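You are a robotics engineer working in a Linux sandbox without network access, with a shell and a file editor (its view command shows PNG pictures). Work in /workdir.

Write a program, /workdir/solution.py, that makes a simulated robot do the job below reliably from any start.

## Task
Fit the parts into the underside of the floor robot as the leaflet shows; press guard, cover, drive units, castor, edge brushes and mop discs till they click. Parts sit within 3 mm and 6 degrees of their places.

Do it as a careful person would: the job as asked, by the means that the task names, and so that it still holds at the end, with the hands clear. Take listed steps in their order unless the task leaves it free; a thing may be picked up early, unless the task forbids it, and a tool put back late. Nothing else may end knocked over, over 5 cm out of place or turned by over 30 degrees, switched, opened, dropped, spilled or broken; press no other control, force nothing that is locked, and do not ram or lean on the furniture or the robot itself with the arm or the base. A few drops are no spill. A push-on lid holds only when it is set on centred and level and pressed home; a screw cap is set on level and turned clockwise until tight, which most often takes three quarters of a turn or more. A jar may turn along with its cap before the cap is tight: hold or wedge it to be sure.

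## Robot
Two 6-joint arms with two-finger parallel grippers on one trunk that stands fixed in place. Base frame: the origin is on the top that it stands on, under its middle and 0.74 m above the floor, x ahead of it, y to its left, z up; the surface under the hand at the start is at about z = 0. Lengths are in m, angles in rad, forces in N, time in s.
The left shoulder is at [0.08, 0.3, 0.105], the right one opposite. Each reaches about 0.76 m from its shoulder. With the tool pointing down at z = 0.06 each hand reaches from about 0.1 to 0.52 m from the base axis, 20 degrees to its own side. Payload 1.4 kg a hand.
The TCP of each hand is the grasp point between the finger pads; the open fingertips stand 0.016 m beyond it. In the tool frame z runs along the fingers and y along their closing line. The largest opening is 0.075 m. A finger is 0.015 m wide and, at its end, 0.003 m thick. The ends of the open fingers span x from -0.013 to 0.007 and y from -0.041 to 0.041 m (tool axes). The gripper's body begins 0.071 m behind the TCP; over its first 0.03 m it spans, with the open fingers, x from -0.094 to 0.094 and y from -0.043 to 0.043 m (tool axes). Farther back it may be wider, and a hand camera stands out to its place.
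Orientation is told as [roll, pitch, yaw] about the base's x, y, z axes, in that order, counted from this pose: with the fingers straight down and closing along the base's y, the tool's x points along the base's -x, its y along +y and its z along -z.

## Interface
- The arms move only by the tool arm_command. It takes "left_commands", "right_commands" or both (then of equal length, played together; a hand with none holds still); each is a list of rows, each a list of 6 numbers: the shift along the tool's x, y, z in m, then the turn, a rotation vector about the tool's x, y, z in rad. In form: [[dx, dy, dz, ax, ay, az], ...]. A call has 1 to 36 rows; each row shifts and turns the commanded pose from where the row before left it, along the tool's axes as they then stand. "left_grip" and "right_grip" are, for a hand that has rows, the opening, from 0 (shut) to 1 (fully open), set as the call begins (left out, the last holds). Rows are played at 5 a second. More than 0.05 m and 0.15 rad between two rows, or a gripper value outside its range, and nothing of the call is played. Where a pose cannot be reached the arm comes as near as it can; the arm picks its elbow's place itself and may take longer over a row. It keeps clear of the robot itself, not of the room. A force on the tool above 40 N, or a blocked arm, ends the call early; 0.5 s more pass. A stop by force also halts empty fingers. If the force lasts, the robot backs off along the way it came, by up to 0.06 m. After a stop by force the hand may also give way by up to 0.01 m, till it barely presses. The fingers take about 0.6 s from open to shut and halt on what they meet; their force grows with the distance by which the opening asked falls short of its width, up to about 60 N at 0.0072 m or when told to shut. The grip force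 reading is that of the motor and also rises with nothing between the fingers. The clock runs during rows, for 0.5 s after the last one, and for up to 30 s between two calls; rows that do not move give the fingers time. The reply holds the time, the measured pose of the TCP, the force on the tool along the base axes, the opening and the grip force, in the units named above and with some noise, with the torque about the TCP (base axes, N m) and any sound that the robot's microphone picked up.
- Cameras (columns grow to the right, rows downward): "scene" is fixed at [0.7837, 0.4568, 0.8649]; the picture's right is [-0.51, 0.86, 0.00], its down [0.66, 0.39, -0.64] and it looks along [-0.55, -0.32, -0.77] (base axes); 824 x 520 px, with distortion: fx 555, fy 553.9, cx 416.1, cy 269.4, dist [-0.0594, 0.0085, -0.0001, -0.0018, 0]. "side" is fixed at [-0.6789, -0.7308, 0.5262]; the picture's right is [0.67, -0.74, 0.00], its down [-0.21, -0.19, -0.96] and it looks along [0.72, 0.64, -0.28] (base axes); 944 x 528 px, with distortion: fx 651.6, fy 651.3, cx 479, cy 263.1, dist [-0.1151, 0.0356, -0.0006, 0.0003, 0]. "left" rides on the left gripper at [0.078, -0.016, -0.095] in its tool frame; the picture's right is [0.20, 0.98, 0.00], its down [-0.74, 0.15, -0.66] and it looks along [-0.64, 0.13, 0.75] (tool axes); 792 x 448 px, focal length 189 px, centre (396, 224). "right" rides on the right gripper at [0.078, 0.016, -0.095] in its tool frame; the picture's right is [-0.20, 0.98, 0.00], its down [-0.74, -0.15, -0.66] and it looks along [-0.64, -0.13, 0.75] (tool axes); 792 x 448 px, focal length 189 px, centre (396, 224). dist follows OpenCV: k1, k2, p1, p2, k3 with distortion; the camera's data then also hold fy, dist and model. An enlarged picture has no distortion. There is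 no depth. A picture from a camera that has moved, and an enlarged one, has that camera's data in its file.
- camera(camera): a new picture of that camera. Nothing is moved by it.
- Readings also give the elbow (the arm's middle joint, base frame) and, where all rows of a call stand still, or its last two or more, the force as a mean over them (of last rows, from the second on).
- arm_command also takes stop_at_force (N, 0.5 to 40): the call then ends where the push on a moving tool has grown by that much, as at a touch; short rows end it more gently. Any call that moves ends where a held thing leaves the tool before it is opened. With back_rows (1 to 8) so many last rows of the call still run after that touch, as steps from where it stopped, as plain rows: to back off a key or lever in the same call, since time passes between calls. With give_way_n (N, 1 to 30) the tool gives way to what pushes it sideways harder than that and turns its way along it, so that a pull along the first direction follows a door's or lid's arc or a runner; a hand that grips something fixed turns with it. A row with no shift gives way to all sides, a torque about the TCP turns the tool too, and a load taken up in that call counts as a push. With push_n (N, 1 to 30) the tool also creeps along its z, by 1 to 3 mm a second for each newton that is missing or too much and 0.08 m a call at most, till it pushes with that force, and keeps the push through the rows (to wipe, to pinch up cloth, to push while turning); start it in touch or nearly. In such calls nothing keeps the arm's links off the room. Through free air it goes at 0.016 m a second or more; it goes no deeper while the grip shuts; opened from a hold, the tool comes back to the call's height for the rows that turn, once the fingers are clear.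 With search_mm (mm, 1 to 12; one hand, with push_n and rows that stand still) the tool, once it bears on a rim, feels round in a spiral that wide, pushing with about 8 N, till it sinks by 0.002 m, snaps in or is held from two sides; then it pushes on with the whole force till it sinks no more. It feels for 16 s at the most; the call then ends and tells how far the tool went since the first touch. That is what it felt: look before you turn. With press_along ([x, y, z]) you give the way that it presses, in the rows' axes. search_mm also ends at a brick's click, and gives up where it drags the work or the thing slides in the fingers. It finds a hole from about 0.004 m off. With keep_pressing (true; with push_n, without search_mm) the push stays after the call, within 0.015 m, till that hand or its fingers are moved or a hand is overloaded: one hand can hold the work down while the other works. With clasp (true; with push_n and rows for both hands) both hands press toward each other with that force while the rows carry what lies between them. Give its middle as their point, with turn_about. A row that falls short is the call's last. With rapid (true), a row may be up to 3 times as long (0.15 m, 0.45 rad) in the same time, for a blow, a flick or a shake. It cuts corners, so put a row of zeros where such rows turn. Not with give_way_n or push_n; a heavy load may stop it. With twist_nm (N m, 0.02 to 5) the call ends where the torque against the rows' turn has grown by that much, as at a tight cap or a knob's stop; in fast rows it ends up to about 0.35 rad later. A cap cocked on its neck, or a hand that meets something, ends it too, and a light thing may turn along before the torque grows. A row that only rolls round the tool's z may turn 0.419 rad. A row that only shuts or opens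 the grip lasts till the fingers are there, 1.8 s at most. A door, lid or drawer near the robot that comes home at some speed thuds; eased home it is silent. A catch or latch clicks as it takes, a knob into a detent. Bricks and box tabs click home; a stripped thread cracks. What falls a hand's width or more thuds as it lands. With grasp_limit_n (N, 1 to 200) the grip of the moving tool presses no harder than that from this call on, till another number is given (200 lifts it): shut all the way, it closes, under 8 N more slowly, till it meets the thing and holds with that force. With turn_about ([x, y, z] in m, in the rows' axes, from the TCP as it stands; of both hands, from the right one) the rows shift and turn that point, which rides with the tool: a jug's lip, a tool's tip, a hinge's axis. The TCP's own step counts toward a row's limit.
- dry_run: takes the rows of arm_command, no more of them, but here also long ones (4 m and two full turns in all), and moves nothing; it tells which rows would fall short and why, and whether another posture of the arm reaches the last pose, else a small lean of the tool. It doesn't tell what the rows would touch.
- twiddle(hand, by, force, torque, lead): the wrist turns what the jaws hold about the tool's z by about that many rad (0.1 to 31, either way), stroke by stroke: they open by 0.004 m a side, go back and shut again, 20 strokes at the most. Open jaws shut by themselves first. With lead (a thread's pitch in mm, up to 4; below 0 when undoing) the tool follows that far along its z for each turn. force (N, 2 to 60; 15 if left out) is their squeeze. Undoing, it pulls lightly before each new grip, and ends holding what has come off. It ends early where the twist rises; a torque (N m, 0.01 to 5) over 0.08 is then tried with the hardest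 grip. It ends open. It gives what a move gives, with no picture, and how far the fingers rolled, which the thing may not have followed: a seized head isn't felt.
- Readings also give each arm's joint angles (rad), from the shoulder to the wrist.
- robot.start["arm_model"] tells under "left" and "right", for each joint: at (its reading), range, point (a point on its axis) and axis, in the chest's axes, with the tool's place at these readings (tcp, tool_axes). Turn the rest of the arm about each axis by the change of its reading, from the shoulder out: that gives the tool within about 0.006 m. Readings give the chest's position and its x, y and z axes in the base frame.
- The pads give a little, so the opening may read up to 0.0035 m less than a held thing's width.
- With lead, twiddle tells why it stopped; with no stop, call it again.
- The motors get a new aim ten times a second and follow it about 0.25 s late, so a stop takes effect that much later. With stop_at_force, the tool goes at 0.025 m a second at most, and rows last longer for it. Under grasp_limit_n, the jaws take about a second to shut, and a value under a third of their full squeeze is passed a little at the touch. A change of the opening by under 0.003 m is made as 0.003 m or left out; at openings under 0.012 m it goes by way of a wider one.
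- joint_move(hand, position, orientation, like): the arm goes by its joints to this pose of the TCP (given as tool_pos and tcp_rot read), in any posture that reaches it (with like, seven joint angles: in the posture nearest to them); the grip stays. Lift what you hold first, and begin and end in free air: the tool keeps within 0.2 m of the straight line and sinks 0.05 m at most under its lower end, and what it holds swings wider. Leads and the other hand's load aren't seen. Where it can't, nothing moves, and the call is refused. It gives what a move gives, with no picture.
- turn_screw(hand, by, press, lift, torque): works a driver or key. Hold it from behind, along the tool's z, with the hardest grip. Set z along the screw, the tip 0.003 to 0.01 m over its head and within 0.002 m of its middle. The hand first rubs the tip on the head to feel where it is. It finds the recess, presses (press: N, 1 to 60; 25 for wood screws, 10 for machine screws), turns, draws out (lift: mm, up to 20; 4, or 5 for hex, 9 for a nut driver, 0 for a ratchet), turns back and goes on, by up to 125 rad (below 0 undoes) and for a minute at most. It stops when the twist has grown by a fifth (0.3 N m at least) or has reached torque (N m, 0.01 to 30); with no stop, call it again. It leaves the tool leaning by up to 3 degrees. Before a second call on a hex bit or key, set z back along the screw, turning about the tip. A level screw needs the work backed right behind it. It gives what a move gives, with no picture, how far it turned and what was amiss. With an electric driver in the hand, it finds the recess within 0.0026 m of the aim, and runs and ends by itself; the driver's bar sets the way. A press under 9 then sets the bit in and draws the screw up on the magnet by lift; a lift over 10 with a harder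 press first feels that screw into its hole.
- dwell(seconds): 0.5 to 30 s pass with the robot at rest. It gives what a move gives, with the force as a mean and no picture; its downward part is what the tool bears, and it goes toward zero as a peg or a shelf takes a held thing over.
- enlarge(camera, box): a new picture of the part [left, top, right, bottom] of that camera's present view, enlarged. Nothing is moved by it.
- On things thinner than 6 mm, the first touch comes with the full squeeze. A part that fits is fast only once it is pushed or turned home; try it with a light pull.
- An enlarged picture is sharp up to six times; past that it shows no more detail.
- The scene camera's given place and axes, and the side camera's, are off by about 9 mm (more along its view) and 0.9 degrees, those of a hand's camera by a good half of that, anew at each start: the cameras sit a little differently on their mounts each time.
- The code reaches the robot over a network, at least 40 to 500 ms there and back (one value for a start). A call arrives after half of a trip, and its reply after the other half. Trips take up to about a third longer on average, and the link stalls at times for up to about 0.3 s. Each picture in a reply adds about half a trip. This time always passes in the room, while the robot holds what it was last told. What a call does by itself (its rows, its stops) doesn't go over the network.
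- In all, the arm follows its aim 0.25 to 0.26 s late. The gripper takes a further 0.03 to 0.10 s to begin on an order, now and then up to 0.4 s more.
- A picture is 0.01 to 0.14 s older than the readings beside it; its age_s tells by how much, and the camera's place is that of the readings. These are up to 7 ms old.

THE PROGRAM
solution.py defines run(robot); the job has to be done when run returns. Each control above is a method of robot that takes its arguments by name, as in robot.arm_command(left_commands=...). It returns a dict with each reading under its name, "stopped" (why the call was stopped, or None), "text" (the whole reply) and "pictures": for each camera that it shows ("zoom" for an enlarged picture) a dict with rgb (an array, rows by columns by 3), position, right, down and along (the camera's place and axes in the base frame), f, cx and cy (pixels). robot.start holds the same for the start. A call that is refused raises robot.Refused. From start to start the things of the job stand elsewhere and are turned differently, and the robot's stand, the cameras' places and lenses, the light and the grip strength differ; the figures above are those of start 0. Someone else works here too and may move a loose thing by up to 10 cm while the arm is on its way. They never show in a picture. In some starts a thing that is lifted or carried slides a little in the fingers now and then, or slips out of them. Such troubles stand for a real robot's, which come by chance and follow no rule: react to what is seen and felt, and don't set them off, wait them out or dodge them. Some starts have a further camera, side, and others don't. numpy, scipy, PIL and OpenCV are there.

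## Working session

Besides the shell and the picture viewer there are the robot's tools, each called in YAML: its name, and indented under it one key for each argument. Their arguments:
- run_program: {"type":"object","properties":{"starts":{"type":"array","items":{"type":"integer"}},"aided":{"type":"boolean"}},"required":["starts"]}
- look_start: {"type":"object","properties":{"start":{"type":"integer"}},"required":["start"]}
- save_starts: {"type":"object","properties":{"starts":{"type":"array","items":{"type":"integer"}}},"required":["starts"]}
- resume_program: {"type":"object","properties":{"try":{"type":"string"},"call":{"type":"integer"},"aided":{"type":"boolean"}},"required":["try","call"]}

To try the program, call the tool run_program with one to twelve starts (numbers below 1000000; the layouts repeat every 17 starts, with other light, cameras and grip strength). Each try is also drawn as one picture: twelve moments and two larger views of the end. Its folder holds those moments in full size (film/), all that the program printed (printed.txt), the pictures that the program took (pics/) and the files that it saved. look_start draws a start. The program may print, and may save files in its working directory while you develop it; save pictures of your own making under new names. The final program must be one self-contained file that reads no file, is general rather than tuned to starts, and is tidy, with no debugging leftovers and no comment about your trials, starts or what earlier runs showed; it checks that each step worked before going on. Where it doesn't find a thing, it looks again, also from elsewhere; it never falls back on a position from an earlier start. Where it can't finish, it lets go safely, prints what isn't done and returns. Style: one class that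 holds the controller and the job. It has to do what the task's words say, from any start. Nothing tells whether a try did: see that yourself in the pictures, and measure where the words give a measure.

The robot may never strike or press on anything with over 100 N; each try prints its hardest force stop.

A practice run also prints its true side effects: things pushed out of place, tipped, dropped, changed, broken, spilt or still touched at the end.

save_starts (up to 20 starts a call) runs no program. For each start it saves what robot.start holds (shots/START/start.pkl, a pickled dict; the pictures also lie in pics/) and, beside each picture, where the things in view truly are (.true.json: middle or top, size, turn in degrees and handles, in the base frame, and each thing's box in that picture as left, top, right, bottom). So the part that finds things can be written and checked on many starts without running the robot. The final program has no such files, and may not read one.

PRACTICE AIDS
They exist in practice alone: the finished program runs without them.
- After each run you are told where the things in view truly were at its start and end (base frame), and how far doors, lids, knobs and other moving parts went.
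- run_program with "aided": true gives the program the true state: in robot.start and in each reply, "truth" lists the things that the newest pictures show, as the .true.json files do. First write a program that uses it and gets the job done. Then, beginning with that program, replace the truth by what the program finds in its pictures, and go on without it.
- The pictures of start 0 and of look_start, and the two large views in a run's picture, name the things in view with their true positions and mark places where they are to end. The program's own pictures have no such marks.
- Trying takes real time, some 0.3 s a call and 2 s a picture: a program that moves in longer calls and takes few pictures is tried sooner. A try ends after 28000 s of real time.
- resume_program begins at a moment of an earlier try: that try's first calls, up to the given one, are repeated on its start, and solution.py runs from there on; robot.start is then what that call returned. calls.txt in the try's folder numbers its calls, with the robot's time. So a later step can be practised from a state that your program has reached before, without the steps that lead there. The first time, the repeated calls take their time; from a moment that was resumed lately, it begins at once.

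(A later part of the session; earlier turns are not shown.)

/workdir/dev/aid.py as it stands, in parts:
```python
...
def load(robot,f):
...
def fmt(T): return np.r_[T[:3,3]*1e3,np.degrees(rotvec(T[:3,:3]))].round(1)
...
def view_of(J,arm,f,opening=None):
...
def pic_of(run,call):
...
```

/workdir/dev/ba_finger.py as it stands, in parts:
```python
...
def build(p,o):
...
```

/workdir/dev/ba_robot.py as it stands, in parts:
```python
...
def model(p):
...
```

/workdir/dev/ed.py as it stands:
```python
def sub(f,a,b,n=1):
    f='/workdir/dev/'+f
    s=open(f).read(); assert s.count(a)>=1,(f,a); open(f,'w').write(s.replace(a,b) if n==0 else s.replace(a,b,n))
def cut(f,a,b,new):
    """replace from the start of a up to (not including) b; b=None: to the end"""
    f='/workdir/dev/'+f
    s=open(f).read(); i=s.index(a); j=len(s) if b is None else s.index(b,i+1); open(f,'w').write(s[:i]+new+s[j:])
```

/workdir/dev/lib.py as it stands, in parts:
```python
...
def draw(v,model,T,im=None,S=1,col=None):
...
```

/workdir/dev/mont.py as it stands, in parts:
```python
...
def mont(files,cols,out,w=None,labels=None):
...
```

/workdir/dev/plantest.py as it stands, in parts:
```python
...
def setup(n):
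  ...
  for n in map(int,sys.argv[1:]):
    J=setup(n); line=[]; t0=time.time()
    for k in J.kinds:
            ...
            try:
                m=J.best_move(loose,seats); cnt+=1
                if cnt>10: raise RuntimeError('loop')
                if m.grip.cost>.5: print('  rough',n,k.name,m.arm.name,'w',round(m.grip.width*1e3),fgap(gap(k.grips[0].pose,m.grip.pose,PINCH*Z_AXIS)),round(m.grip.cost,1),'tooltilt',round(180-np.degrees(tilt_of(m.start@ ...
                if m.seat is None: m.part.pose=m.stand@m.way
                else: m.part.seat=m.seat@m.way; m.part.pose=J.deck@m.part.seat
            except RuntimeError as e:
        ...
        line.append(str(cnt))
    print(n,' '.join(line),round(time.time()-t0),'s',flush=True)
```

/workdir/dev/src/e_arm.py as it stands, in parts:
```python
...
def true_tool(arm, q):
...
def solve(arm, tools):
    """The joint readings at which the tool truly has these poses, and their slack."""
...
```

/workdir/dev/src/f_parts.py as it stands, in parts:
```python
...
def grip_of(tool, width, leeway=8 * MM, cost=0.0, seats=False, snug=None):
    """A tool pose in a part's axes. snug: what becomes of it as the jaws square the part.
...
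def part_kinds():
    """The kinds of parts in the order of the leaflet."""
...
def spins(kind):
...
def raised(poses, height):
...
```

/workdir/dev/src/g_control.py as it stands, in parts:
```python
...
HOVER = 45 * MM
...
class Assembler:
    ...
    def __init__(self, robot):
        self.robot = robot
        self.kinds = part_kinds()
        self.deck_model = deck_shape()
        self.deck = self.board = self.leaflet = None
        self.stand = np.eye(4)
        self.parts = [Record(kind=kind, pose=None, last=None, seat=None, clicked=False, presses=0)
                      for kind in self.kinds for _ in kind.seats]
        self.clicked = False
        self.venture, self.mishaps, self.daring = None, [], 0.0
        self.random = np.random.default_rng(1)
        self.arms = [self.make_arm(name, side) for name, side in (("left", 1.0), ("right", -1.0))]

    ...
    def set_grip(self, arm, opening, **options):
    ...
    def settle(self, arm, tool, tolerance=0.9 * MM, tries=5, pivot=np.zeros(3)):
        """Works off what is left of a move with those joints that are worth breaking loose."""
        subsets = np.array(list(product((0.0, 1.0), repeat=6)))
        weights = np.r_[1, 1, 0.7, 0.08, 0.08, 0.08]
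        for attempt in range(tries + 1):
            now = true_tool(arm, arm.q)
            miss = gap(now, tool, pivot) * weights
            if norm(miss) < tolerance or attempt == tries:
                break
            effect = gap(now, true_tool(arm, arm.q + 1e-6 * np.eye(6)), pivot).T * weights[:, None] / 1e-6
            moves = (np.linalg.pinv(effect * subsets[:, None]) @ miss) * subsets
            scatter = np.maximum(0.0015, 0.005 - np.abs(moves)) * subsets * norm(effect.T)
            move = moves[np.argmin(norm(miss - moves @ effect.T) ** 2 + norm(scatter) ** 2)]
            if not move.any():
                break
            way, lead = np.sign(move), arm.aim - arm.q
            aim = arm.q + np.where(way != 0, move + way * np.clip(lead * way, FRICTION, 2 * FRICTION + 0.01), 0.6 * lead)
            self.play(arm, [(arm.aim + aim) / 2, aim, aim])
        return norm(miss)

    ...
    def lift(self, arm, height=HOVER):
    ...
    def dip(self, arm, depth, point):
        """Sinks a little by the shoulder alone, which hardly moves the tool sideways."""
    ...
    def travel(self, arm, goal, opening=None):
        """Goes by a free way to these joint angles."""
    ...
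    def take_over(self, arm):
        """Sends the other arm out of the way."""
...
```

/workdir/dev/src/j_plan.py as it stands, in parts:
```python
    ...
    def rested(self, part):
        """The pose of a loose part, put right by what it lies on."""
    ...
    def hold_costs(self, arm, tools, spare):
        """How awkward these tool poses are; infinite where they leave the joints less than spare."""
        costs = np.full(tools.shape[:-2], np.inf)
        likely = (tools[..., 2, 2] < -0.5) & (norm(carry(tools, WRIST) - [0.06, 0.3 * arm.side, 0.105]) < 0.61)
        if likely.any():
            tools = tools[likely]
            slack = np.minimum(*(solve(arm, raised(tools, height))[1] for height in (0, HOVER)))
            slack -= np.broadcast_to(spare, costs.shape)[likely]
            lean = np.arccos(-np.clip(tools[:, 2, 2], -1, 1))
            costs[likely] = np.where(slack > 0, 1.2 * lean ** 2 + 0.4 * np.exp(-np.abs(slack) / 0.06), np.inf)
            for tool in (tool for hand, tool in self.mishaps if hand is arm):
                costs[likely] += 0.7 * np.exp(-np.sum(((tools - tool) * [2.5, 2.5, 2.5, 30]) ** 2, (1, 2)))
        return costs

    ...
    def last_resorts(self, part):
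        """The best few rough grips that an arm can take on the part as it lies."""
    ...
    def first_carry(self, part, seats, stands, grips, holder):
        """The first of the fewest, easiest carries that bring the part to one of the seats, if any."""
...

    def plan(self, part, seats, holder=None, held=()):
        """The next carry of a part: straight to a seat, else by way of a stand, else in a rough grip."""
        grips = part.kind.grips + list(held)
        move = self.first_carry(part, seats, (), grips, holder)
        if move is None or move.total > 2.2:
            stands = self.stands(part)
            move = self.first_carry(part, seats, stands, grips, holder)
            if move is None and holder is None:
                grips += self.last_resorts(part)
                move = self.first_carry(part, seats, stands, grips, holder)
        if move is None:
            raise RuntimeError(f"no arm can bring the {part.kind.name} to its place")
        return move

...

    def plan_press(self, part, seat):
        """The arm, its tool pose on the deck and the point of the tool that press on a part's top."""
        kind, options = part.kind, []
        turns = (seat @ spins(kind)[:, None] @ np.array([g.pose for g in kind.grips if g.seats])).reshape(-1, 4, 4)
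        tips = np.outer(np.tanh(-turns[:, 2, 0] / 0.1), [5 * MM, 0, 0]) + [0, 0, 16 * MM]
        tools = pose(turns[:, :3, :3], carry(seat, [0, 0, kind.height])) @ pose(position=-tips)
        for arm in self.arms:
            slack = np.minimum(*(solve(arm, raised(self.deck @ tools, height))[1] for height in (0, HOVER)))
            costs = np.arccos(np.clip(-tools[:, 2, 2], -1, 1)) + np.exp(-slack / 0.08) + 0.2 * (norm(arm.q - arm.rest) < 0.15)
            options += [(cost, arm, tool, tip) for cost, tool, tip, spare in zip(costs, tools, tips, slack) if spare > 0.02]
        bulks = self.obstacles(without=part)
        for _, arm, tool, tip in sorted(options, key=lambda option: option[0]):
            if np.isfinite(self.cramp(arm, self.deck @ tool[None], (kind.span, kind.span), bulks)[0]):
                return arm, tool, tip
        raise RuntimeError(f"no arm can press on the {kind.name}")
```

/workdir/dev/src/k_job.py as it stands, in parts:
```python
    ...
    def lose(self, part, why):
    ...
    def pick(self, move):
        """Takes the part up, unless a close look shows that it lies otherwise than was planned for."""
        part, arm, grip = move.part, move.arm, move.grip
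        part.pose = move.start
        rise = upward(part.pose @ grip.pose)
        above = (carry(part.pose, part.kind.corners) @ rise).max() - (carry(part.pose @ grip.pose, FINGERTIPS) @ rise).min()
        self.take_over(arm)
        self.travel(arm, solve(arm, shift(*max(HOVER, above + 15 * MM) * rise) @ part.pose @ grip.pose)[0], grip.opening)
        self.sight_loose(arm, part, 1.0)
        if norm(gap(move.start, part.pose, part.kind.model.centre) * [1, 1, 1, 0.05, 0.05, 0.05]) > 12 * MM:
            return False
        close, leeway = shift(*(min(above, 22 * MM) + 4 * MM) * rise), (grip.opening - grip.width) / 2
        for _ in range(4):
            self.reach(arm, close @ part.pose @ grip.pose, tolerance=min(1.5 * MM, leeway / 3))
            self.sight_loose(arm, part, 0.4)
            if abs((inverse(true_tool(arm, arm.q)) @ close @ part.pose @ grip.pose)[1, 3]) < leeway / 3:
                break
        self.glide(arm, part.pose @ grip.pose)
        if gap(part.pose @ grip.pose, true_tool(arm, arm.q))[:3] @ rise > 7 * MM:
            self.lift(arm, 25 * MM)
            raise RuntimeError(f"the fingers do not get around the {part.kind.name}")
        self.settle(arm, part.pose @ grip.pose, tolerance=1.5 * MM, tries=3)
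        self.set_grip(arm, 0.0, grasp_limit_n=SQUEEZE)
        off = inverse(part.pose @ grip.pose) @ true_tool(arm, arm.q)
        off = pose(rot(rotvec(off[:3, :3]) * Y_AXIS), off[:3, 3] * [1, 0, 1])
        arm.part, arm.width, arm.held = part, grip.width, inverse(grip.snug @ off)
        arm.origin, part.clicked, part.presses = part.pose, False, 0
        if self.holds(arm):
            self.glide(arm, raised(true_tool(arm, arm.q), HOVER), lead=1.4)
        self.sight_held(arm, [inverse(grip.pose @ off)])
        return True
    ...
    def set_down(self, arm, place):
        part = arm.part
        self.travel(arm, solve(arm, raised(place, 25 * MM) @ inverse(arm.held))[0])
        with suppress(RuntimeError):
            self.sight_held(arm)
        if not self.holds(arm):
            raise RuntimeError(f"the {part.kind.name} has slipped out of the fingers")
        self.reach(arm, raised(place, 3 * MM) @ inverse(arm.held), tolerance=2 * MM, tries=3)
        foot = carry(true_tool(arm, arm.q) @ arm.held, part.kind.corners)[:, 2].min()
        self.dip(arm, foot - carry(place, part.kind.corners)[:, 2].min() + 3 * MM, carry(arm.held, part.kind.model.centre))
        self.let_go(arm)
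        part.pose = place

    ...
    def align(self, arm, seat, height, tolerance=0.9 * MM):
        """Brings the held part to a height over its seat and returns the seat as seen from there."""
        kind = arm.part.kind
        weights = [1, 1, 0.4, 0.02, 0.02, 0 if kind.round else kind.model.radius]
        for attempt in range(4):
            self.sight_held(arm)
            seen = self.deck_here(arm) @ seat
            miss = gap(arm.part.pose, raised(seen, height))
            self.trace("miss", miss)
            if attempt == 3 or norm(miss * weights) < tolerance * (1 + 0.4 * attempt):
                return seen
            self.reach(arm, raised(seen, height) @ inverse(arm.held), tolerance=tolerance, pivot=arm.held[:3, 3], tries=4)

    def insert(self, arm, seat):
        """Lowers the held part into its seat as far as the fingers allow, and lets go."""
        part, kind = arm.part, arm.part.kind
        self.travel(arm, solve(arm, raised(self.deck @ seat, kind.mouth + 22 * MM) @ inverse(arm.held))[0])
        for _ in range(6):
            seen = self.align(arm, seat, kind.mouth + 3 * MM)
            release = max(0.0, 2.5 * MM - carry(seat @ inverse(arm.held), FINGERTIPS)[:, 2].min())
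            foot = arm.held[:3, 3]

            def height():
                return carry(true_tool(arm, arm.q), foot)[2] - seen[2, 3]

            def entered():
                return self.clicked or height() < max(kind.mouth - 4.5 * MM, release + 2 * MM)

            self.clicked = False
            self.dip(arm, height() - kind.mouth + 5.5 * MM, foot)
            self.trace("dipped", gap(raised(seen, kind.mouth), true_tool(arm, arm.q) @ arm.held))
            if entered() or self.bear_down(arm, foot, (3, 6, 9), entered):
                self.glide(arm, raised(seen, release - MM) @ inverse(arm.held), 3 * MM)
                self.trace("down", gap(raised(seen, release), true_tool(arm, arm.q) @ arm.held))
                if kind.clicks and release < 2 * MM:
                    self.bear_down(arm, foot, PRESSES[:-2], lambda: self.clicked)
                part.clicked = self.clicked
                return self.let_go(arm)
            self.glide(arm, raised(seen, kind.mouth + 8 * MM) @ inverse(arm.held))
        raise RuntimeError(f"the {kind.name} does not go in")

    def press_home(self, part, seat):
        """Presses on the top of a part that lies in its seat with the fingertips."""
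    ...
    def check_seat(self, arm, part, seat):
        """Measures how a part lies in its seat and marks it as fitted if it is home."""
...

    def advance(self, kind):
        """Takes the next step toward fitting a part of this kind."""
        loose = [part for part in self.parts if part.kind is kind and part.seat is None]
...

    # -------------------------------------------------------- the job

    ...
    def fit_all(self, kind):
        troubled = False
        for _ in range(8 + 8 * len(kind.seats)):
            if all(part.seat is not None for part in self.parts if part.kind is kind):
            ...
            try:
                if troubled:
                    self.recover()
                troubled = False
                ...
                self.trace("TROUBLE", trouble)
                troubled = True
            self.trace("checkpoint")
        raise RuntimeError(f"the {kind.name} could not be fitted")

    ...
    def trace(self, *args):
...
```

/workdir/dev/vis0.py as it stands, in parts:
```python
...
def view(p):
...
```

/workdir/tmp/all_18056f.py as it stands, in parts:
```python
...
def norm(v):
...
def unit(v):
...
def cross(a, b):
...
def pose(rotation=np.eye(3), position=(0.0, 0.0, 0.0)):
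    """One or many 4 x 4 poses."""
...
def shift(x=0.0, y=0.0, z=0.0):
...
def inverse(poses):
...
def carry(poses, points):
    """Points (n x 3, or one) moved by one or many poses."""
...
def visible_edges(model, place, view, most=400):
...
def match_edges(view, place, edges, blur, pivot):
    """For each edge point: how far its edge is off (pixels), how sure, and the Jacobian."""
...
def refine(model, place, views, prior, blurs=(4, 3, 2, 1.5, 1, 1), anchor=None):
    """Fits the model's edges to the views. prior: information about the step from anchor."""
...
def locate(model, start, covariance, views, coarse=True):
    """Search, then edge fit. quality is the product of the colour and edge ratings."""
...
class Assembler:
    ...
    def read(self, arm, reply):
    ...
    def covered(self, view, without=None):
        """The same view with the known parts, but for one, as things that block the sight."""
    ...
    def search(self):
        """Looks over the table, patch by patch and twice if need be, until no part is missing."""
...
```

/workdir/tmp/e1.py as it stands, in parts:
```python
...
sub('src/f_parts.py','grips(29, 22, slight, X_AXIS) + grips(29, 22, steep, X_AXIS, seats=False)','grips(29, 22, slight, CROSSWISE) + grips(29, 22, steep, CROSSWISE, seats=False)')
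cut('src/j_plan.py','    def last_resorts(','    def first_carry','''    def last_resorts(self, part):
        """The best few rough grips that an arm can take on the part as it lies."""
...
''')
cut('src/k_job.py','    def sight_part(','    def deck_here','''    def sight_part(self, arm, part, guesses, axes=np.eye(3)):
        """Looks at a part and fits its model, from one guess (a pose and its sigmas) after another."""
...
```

```bash
cd /workdir; sed -n '/^405 /,/^445 /p' runs/025_start120/log.txt | cut -c1-150
```

```text
405 arm_command left_commands=3 z 114.3 F [-0.6, 0.7, -0.4] op 0.0479 40.3  
406 enlarge camera=left box=[211   0 691 272]  
    part q 0.75 c 0.71 e 0.89 s 0.85 n 248 [-0.1  0.   0.1 -0.1  0.2 -0.1]
407 enlarge camera=left box=[ 30   0 792 431]  
    deck q 0.69 c 0.65 e 0.85 s 0.83 n 400 [-2.2 -2.9  0.6 -0.7  0.4 -0.4]
 > 407 miss [ 0.9 -2.2  0.5  0.1 -0.3 -0. ]
408 arm_command left_commands=5 z 113.4 F [-0.4, 1.7, -1.3] op 0.0479 40.7  
 > 408 dipped [-1.3  3.4  1.7  0.2  0.5 -0.1]
409 arm_command left_commands=3 z 110.4 F [1.6, -1.1, 8.1] op 0.0483 41.5  
410 arm_command left_commands=3 z 108.8 F [-2.3, 3.1, 4.0] op 0.0479 40.6  
411 arm_command left_commands=3 z 106.8 F [-1.5, 2.4, 7.8] op 0.0479 41.1  
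412 arm_command left_commands=3 z 109.6 F [1.4, -3.1, 4.7] op 0.0479 40.1  
413 arm_command left_commands=4 z 124.4 F [-0.6, 2.1, -1.1] op 0.0479 40.7  
414 enlarge camera=left box=[211   0 692 272]  
    part q 0.73 c 0.71 e 0.87 s 0.84 n 247 [ 0.  -0.3 -0.5 -3.7  0.2  0. ]
415 enlarge camera=left box=[ 43   0 792 424]  
    deck q 0.67 c 0.64 e 0.84 s 0.81 n 400 [-0.8 -4.6  1.1 -0.5  0.2 -0.3]
 > 415 miss [-0.1 -2.3 -8.4  4.4  0.5  0.1]
416 arm_command left_commands=4 z 112.3 F [-1.0, 2.4, -0.8] op 0.0479 40.6  
417 arm_command left_commands=4 z 105.8 F [-4.3, 10.2, 24.6] op 0.0479 40.9  
418 arm_command left_commands=3 z 108.9 F [-3.0, 6.7, 12.3] op 0.0479 40.5  
419 arm_command left_commands=3 z 108.7 F [-3.5, 2.6, 17.2] op 0.0479 40.8  
420 arm_command left_commands=3 z 108.7 F [-4.3, 7.1, 14.9] op 0.0479 40.7  
421 enlarge camera=left box=[207   0 697 277]  
    part q 0.73 c 0.68 e 0.88 s 0.85 n 248 [ 0.   0.1 -0.   0.6 -0.2  0. ]
422 enlarge camera=left box=[ 62   0 792 413]  
    deck q 0.68 c 0.65 e 0.85 s 0.82 n 400 [-2.9 -3.7 -3.  -0.6  0.6 -0.6]
 > 422 miss [ 1.1 -7.1  2.5  0.7  1.6 -0.6]
423 arm_command left_commands=5 z 111.2 F [0.5, 1.7, 1.4] op 0.0479 40.7  
424 arm_command left_commands=4 z 100.9 F [0.6, 1.6, 18.8] op 0.0479 40.9  heard: snap
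425 arm_command left_commands=3 z 102.5 F [0.9, 1.3, 10.3] op 0.0479 40.1  
426 arm_command left_commands=3 z 103.7 F [0.9, 3.4, 2.6] op 0.0479 40.8  
427 arm_command left_commands=3 z 103.7 F [1.2, 3.2, 1.9] op 0.0479 40.0  
428 enlarge camera=left box=[208   0 696 276]  
    part q 0.76 c 0.70 e 0.90 s 0.86 n 248 [0.  0.1 0.5 1.9 0.1 0. ]
429 enlarge camera=left box=[  0   0 792 448]  
    deck q 0.68 c 0.69 e 0.82 s 0.82 n 400 [-2.  -2.7  0.1 -0.4  0.2 -0.4]
 > 429 miss [ 0.  -1.  10.4  0.1  0.2  0.2]
430 arm_command left_commands=4 z 106.2 F [1.6, -0.1, -6.4] op 0.0479 40.3  
431 arm_command left_commands=3 z 104.4 F [2.4, -2.1, 2.3] op 0.0479 41.0  
432 arm_command left_commands=3 z 105.0 F [0.0, 1.4, -3.8] op 0.0479 40.8  
433 arm_command left_commands=3 z 105.1 F [2.2, -2.1, 1.4] op 0.0479 41.0  
434 arm_command left_commands=3 z 104.8 F [0.3, -0.4, -1.0] op 0.0479 40.5  
435 enlarge camera=left box=[209   0 693 274]  
    part q 0.75 c 0.69 e 0.91 s 0.86 n 248 [ 0.  -0.  -0.  -0.   0.1  0. ]
436 enlarge camera=left box=[  0   0 792 448]  
    deck q 0.69 c 0.68 e 0.83 s 0.82 n 400 [-1.9 -3.   1.2 -0.6  0.4 -0.3]
 > 436 miss [ 0.  -1.  10.4  0.1  0.1  0.2]
437 arm_command left_commands=5 z 106.5 F [1.6, -1.9, -5.3] op 0.0479 40.6  
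 > 437 dipped [ 0.9  1.2 -5.7 -0.2 -0.2 -0.2]
438 arm_command left_commands=3 z 104.8 F [1.7, -1.4, 2.9] op 0.0479 41.2  
 > 438 down [-0.2  0.6 -0.3 -0.  -0.2 -0.2]
439 arm_command left_commands=3 z 102.1 F [2.4, -1.8, 13.9] op 0.0479 41.0  
440 arm_command left_commands=3 z 100.8 F [0.2, 2.7, 13.0] op 0.0479 40.7  
441 arm_command left_commands=3 z 99.9 F [-1.5, 2.5, 16.0] op 0.0479 40.4  
442 arm_command left_commands=3 z 97.4 F [-0.3, -1.1, 22.2] op 0.0479 40.3  
443 arm_command left_commands=3 z 96.3 F [-1.8, 3.1, 22.5] op 0.0479 40.8  
444 arm_command left_commands=3 z 94.4 F [0.3, 0.5, 26.5] op 0.0479 40.6  
445 arm_command left_commands=3 z 103.0 F [0.7, -0.4, 2.7] op 0.0479 40.8  
```

```bash
cd /workdir/dev && cat > t.py <<'E'
from aid import *
R='../runs/025_start120'
J=load(None,sorted(glob.glob(R+'/c*.pkl'),key=os.path.getmtime)[3]); a=J.arms[0]
print(fmt(J.deck))
np.set_printoptions(precision=3)
for c in (406,414,421,428,435):
    q=view_of(J,a,pic_of(R,c)).q; T=true_tool(a,q)
    eff=gap(T,true_tool(a,q+1e-6*np.eye(6))).T*np.r_[1,1,.7,.08,.08,.08][:,None]/1e-6
    print(c,q,fmt(T),solve(a,T)[1].round(3),np.linalg.svd(eff)[1])
E
python t.py; grep "^>>" ../runs/025_start120/log.txt | grep -v "patch\|found" | head -8; ls ../runs/025_start120 | grep -v "^[vc]"; sed -n 415,418p ../runs/025_start120/calls.txt | cut -c1-300
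```

```text
[ 322.7 -148.    74.    -0.    -0.   -92.7]
406 [ 1.004  0.959  0.461  1.349  1.358 -0.574] [ 320.3 -148.6  103.7  118.7  114.3  -22.5] -0.043 [0.542 0.427 0.264 0.089 0.064 0.007]
414 [ 1.006  0.985  0.371  1.397  1.37  -0.576] [ 322.  -149.   113.4  118.3  113.4  -21.7] -0.073 [0.543 0.422 0.265 0.089 0.064 0.004]
421 [ 1.02   0.97   0.458  1.366  1.411 -0.565] [ 318.8 -145.    98.3  119.5  115.4  -18.1] -0.044 [0.538 0.425 0.265 0.09  0.064 0.007]
428 [ 1.014  0.978  0.467  1.339  1.384 -0.576] [ 320.8 -150.    93.1  119.7  114.4  -20.2] -0.041 [0.543 0.432 0.263 0.09  0.064 0.007]
435 [ 1.012  0.992  0.435  1.357  1.378 -0.576] [ 321.2 -150.2   94.1  119.6  114.5  -20.7] -0.052 [0.544 0.43  0.262 0.09  0.064 0.006]
>> 219 brush roller left grip [ 2. -1.  1.  5. 10. -0.] cost 1.2 total 5.6 from [487. 174.   5.] tilt 10 to [330. 360.   0.] tilt 0
>> 225 TROUBLE the brush roller is not where it was
>> 239 brush roller left grip [  5.  -1.  -0.  46.  -8. 172.] cost 1.1 total 5.9 from [546. 137.   1.] tilt 5 to [420. 360.   0.] tilt 0
>> 262 brush roller left grip [ -5.   0.   1.   0. -30.   0.] cost 0.0 total 2.1 from [420. 360.   0.] tilt 0 to seat
>> 298 roller guard left grip [ -5.   0.   1.   0. -30.   0.] cost 0.0 total 2.7 from [364. 123.   9.] tilt 1 to seat
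>> 488 battery right grip [ -3.   0.   1.   0. -20.   0.] cost 0.0 total 1.6 from [286.  73.  11.] tilt 1 to seat
>> 524 TROUBLE no arm can bring the battery cover to its place
>> 528 TROUBLE no arm can bring the battery cover to its place
film
film.png
log.txt
pics
printed.txt
solution.py
415 1185.2 s enlarge
416 1187.0 s arm_command
417 1188.5 s arm_command
418 1189.8 s arm_command
```

```bash
cd /workdir/dev && cat > e.py <<'E'
from ed import *
f='src/g_control.py'
cut(f,'            moves = (np.linalg.pinv(effect','            move = moves[np.argmin','''            usable = effect.T * subsets[..., None]
            moves = (np.linalg.inv(usable @ np.swapaxes(usable, 1, 2) + 0.015 ** 2 * np.eye(6)) @ usable) @ miss
            scatter = np.maximum(0.0015 + 0.02 * np.abs(moves), 0.005 - np.abs(moves)) * subsets * norm(effect.T)
''')
f='src/j_plan.py'
sub(f,'''            costs[likely] = np.where(slack > 0, 1.2 * lean ** 2 + 0.4 * np.exp(-np.abs(slack) / 0.06), np.inf)
''','''            strain = 0.4 * np.exp(-np.abs(slack) / 0.06) + 0.6 * np.exp(-np.abs(slack) / 0.025)
            costs[likely] = np.where(slack > 0, 1.2 * lean ** 2 + strain, np.inf)
''')
cut(f,'    def plan(self','    def plan_press','''    def plan(self, part, seats, holder, held):
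        """The next carry of a part, if any: straight to a seat, else by way of a stand, else in a rough grip."""
        grips = part.kind.grips + list(held)
        move = self.first_carry(part, seats, (), grips, holder)
        if move is None or move.total > 2.3:
            stands = self.stands(part)
            move = self.first_carry(part, seats, stands, grips, holder)
            if move is None and holder is None:
                move = self.first_carry(part, seats, stands, grips + self.last_resorts(part), holder)
        return move

    def best_move(self, parts, seats, holder=None, held=()):
        """The easiest next carry of any of the parts, if need be with less room (mm) to spare."""
        for daring in (0.0, 2.0, 4.0):
            self.daring = daring
            moves = [move for part in parts for move in [self.plan(part, seats, holder, held)] if move]
            if moves:
                return min(moves, key=lambda move: move.total)
        return None

''')
f='src/k_job.py'
sub(f,'''        self.take_over(arm)
        self.travel(arm, solve(arm, shift(*max(HOVER''','''        self.take_over(arm)
        self.venture = arm, part.pose @ grip.pose
        self.travel(arm, solve(arm, shift(*max(HOVER''')
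cut(f,'''        if gap(part.pose @ grip.pose, true_tool(arm, arm.q))[:3] @ rise > 7 * MM:''','        self.set_grip(arm, 0.0, grasp','''        self.settle(arm, part.pose @ grip.pose, tolerance=1.5 * MM, tries=1)
        if gap(part.pose @ grip.pose, true_tool(arm, arm.q))[:3] @ rise > 6 * MM:
            self.lift(arm, 25 * MM)
            raise RuntimeError(f"the fingers do not get around the {part.kind.name}")
        self.settle(arm, part.pose @ grip.pose, tolerance=1.5 * MM, tries=2)
''')
sub(f,'''        part = arm.part
        self.travel(arm, solve(arm, raised(place, 25 * MM)''','''        part = arm.part
        self.venture = arm, place @ inverse(arm.held)
        self.travel(arm, solve(arm, raised(place, 25 * MM)''')
sub(f,'''            if attempt == 3 or norm(miss * weights)''','''            if attempt == 3 or self.clicked or norm(miss * weights)''')
sub(f,'''        self.travel(arm, solve(arm, raised(self.deck @ seat, kind.mouth + 22 * MM) @ inverse(arm.held))[0])
''','''        self.venture = arm, self.deck @ seat @ inverse(arm.held)
        self.travel(arm, solve(arm, raised(self.deck @ seat, kind.mouth + 22 * MM) @ inverse(arm.held))[0])
        self.clicked = False
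''')
sub(f,'''            self.clicked = False
            self.dip(arm, height() - kind.mouth + 5.5 * MM, foot)
''','''            if not entered():
                self.dip(arm, height() - kind.mouth + 5.5 * MM, foot)
''')
sub(f,'for _ in range(6):\n            seen = self.align','for _ in range(5):\n            seen = self.align')
cut(f,'    def advance(self','    # -------------------------------------------------------- the job','''    def deliver(self, move, seats):
        """Brings the held part to a seat or a stand, planning anew if it is not held as was meant."""
        part, arm = move.part, move.arm
        grip = grip_of(inverse(arm.held), move.grip.width)
        slid = norm(gap(move.grip.pose, grip.pose, PINCH * Z_AXIS) * [1, 1, 1, 0.05, 0.05, 0.05])
        target = move.stand @ move.way
        if slid > 6 * MM or np.isinf(self.hold_costs(arm, target @ grip.pose[None], 0.01)[0]):
            grip.seats = move.grip.seats and slid < 15 * MM
            anew = self.best_move([part], seats, arm, [grip])
            if anew is None and move.seat is not None:
                raise RuntimeError(f"the {part.kind.name} is held askew")
            if anew is None:
                askew = target @ move.grip.snug @ arm.held
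                feet = [carry(place, part.kind.corners)[:, 2].min() for place in (target, askew)]
                self.set_down(arm, raised(askew, feet[0] - feet[1]))
                part.last, part.pose = part.pose, None
                return
            move = anew
            self.trace("move", move)
        if move.seat is None:
            self.set_down(arm, move.stand @ move.way)
        else:
            self.insert(arm, move.seat @ move.way)
            self.check_seat(arm, part, move.seat @ move.way)

    def advance(self, kind):
        """Takes the next step toward fitting a part of this kind."""
        loose = [part for part in self.parts if part.kind is kind and part.seat is None]
        taken = [part.seat[:3, 3] for part in self.parts if part.kind is kind and part.seat is not None]
        seats = [seat for seat in kind.seats if all(norm(seat[:3, 3] - spot) > MM for spot in taken)]
        for part, seat in product(loose, seats):
            relative = inverse(self.deck @ seat) @ part.pose
            way = spins(kind)[np.argmin(norm(gap(spins(kind), relative)[:, 3:]))]
            miss = gap(way, relative, kind.model.centre)
            sunk = miss[2] < kind.mouth - 2 * MM and norm(miss[:2]) < 3 * MM + 0.15 * (kind.mouth - miss[2])
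            if sunk and norm(miss[3:]) < 0.35 and part.presses < 2:
                return self.check_seat(self.press_home(part, seat @ way), part, seat @ way)
        for part in loose:
            part.pose = self.rested(part)
        move = self.best_move(loose, seats)
        if move is None:
            self.lose(loose[0], "cannot be brought to its place as it lies")
        self.trace("move", move)
        if self.pick(move):
            self.deliver(move, seats)

''')
sub(f,'''        troubled = False
        for _ in range(8 + 8''','''        troubled, self.mishaps = False, []
        for _ in range(8 + 8''')
sub(f,'''            try:
                if troubled:''','''            self.venture = None
            try:
                if troubled:''')
sub(f,'''                troubled = True
''','''                troubled = True
                self.mishaps += [self.venture] if self.venture else []
''')
sub('plantest.py',"m=J.best_move(loose,seats); cnt+=1\n","m=J.best_move(loose,seats); cnt+=1\n                if m is None: raise RuntimeError('none')\n                if J.daring: print('  daring',n,k.name,J.daring)\n                worst.append(solve(m.arm,m.stand@m.way@m.grip.pose)[1] if m.seat is not None else 9)\n")
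sub('plantest.py',"J=setup(n); line=[];","J=setup(n); line=[]; worst=[];")
sub('plantest.py',"'s',flush=True)","'s',np.sort(worst)[:3],flush=True)")
E
python e.py; python chk.py; (timeout 500 python plantest.py 0 1 2 3 4 5 6 7 8 > ../tmp/p1.txt 2>&1 &  timeout 500 python plantest.py 9 10 11 12 13 14 15 16 > ../tmp/p2.txt 2>&1; wait); cat ../tmp/p1.txt ../tmp/p2.txt | grep -v rough
```

```text
unknown attrs set() unused {'misfit', 'Assembler', 'section'} lines 1871 long 21
0 1 1 1 1 4 2 1 1 2 2 5 s [0.13 0.17 0.19]
1 2 1 1 1 4 3 1 1 3 2 8 s [0.13 0.15 0.2 ]
2 1 1 1 1 4 3 1 1 2 2 4 s [0.08 0.19 0.2 ]
3 2 1 1 1 3 3 1 1 2 2 5 s [0.13 0.17 0.19]
4 1 1 1 2 4 2 1 1 2 3 7 s [0.11 0.11 0.15]
5 1 1 1 1 4 3 1 1 2 2 7 s [0.23 0.27 0.29]
6 2 1 1 1 6 3 1 1 2 2 10 s [0.17 0.21 0.27]
7 2 1 1 1 5 3 1 2 2 2 10 s [0.23 0.27 0.29]
8 2 1 1 1 6 3 1 1 2 2 10 s [0.15 0.18 0.21]
9 1 1 1 1 4 2 1 1 2 2 7 s [0.13 0.17 0.19]
10 1 1 1 1 4 2 1 1 2 2 5 s [0.19 0.23 0.3 ]
11 2 1 1 1 3 3 1 1 2 2 8 s [0.13 0.19 0.19]
12 2 1 1 1 4 3 1 1 2 2 15 s [0.19 0.23 0.27]
13 1 1 1 1 6 2 1 1 2 2 10 s [0.13 0.17 0.19]
14 1 1 1 1 3 2 1 1 2 2 3 s [0.13 0.17 0.19]
15 1 1 1 1 5 2 1 1 2 2 5 s [0.13 0.2  0.21]
16 2 1 1 1 6 3 1 1 2 2 20 s [0.19 0.23 0.27]
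```

```bash
cd /workdir/dev && cat > seated.py <<'E'
"""collects the views of seated parts from runs into tmp/seated.pkl"""
from aid import *
import re
out=[]
for R in sys.argv[1:]:
    L=open(R+'/log.txt').read().split('\n')
    for i,l in enumerate(L):
        m=re.match(r' > (\d+) seated',l)
        if not m or not os.path.exists(f'{R}/c{m[1]}.pkl'): continue
        n=int(m[1]); J=load(None,f'{R}/c{n}.pkl')
        name=[x for x in L[:i] if x.startswith('>>') and ' total ' in x][-1]; kind=[k for k in J.kinds if re.search(r'\d '+k.name+' (left|right)',name)][0]
        j=max(k for k in range(i) if L[k].startswith('    deck')); dcall=int(L[j-1].split()[0]); a=J.arms['camera=right' in L[j-1]]
        vd=J.covered(view_of(J,a,pic_of(R,dcall))); fd=locate(J.deck_model,J.deck,np.diag([3*MM]*3+[.015]*3)**2,[vd])
        vp=view_of(J,a,pic_of(R,dcall+1)); cands=[p for p in J.parts if p.kind is kind and p.seat is not None]
        if not cands: continue
        p=min(cands,key=lambda p:norm(p.pose[:3,3]-true_tool(a,vp.q)[:3,3]))
        vp=J.covered(vp,p); vp.blockers.append((J.deck_model.hulls,J.deck))
        out.append(Record(name=kind.name,view=vp,T=fd.pose@p.seat,run=os.path.basename(R),call=n))
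pickle.dump(out,open('../tmp/seated.pkl','wb')); print(len(out))
E
python - <<'E'
import re
s=open('seated.py').read().replace('import re','import re,sys'); open('seated.py','w').write(s)
E
python seated.py ../runs/02[1-5]_*; cat > resid.py <<'E'
from aid import *
D=pickle.load(open('../tmp/seated.pkl','rb'))
def resid(model,name,show=False):
    out=[]
    for o in D:
        if o.name!=name: continue
        o.view.cache={}
        f=locate(model,o.T,np.diag([1.5*MM,1.5*MM,2*MM,.02,.02,.02])**2,[o.view],False); o.view.cache={}
        g=gap(o.T,f.pose); s=unit(o.view.pose[:3,3]-carry(o.T,model.centre)); h=unit(s*[1,1,0])
        r=np.r_[g[:3]@h*1e3,g[:3]@cross(Z_AXIS,h)*1e3,g[2]*1e3,np.degrees(g[3:]@cross(Z_AXIS,h)),np.degrees(g[3:]@h),f.edge,f.colour,f.support]; out.append(r)
        if show: print('   ',o.run,o.call,r)
    out=np.array(out); print(f'{name:14s}',len(out),'toward,side,z,pitch,roll,e,c,s',np.median(out,0),'sd',out.std(0)[:5])
if __name__=='__main__':
    for k in part_kinds(): resid(k.model,k.name)
E
python resid.py
```

```text
48
brush roller   6 toward,side,z,pitch,roll,e,c,s [ 0.12 -0.28  0.61  0.13 -0.21  0.76  0.61  0.71] sd [0.53 0.46 0.17 0.25 0.42]
roller guard   6 toward,side,z,pitch,roll,e,c,s [0.8  0.03 1.34 0.1  0.03 0.92 0.83 0.88] sd [0.19 0.17 0.23 0.18 0.27]
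battery        6 toward,side,z,pitch,roll,e,c,s [-0.45 -0.04 -0.09  0.14 -0.2   0.92  0.4   0.84] sd [0.43 0.24 0.45 0.3  0.18]
battery cover  4 toward,side,z,pitch,roll,e,c,s [-0.15 -0.   -0.24 -0.24  0.18  0.91  0.46  0.74] sd [0.37 0.11 0.39 0.08 0.26]
drive unit     12 toward,side,z,pitch,roll,e,c,s [0.   0.   0.12 0.34 0.   0.89 0.71 0.84] sd [0.12 0.21 0.23 0.25 0.48]
castor         2 toward,side,z,pitch,roll,e,c,s [ 0.66 -0.12  1.31  0.19 -0.24  0.69  0.84  0.59] sd [0.06 0.08 0.12 0.12 0.01]
dust box       2 toward,side,z,pitch,roll,e,c,s [ 0.29  0.02 -0.08 -0.02  0.15  0.94  0.47  0.86] sd [0.03 0.3  0.13 0.15 0.1 ]
filter         2 toward,side,z,pitch,roll,e,c,s [-0.19  0.85  0.06  0.06 -0.02  0.93  0.61  0.83] sd [0.22 0.11 0.16 0.06 0.04]
edge brush     4 toward,side,z,pitch,roll,e,c,s [-0.3  -0.05 -0.23  0.13  0.02  0.89  0.61  0.67] sd [0.11 0.16 0.37 0.07 0.07]
mop disc       4 toward,side,z,pitch,roll,e,c,s [-0.34 -0.05 -0.02  0.22  0.02  0.93  0.65  0.69] sd [0.14 0.09 0.27 0.13 0.04]
```

```bash
cd /workdir/dev && cat > fitfix.py <<'E'
from resid import *
def fitfix(build,par,free,obs,blurs=(3,2,2,1.5,1.5,1,1,1),sig=(.25*MM,.25*MM,.15*MM,.002,.002,.003)):
    par=dict(par)
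    for o in obs: o.P=o.T
    for blur in blurs:
        H=np.eye(len(free))*1.0; g=np.zeros(len(free)); m=build(Record(**par)); ms=[build(Record(**{**par,k:par[k]+1e-4})) for k in free]
        for o in obs:
            P=np.diag(np.array(getattr(o,'sig',sig))**-2.)
            f=refine(m,o.P,[o.view],P,(blur,),o.T); o.P=f.pose; o.q=f.support
            e=visible_edges(m,o.P,o.view,2000)
            r,w,Jm=match_edges(o.view,o.P,e,blur,m.centre); w=w*e.weight/2/blur**2
            K=np.stack([((((x.points-m.points)[e.index]+(x.bevel-m.bevel)[e.index,None]*e.outward*e.rim[:,None])/1e-4@o.P[:3,:3].T)*Jm[:,:3]).sum(1) if len(x.points)==len(m.points) else 0*r for x in ms],1)
            A=Jm.T@(w[:,None]*Jm)+P; B=Jm.T@(w[:,None]*K); S=np.linalg.solve(A,B)
            H+=K.T@(w[:,None]*K)-B.T@S; g+=K.T@(w*r)-S.T@(Jm.T@(w*r)+P@gap(o.P,o.T,m.centre))
        for k,x in zip(free,np.linalg.solve(H,g)): par[k]+=x
    print({k:round(float(par[k]),2) for k in free},'q',np.array([o.q for o in obs]))
    return build(Record(**par))
def of(name): return [o for o in D if o.name==name]
if __name__=='__main__':
    K={k.name:k for k in part_kinds()}
    ims=[]
    for n in ('roller guard','castor','brush roller'):
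        for o in of(n)[:2]:
            S=1 if n!='castor' else 1
            cv2.imwrite(f'../tmp/s{len(ims)}.png',draw(o.view,K[n].model,o.T)); ims.append(f'../tmp/s{len(ims)}.png')
    mont('../tmp/m.png',2,790,ims)
E
python fitfix.py || python mont.py ../tmp/m.png 2 790 ../tmp/s[0-5].png
```

```text
[ WARN:0@0.685] global loadsave.cpp:275 findDecoder imread_('t'): can't open/read file: check file path/integrity
[ WARN:0@0.685] global loadsave.cpp:275 findDecoder imread_('m'): can't open/read file: check file path/integrity
[ WARN:0@0.685] global loadsave.cpp:275 findDecoder imread_('p'): can't open/read file: check file path/integrity
[ WARN:0@0.685] global loadsave.cpp:275 findDecoder imread_('m'): can't open/read file: check file path/integrity
[ WARN:0@0.685] global loadsave.cpp:275 findDecoder imread_('p'): can't open/read file: check file path/integrity
[ WARN:0@0.685] global loadsave.cpp:275 findDecoder imread_('n'): can't open/read file: check file path/integrity
[ WARN:0@0.685] global loadsave.cpp:275 findDecoder imread_('g'): can't open/read file: check file path/integrity
Traceback (most recent call last):
  File "/workdir/dev/fitfix.py", line 26, in <module>
    mont('../tmp/m.png',2,790,ims)
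    ~~~~^^^^^^^^^^^^^^^^^^^^^^^^^^
  File "/workdir/dev/mont.py", line 5, in mont
    ims=[cv2.resize(i,(w,int(i.shape[0]*w/i.shape[1])),interpolation=cv2.INTER_AREA if i.shape[1]>w else cv2.INTER_CUBIC) for i in ims]
                             ^^^^^^^
AttributeError: 'NoneType' object has no attribute 'shape'
```

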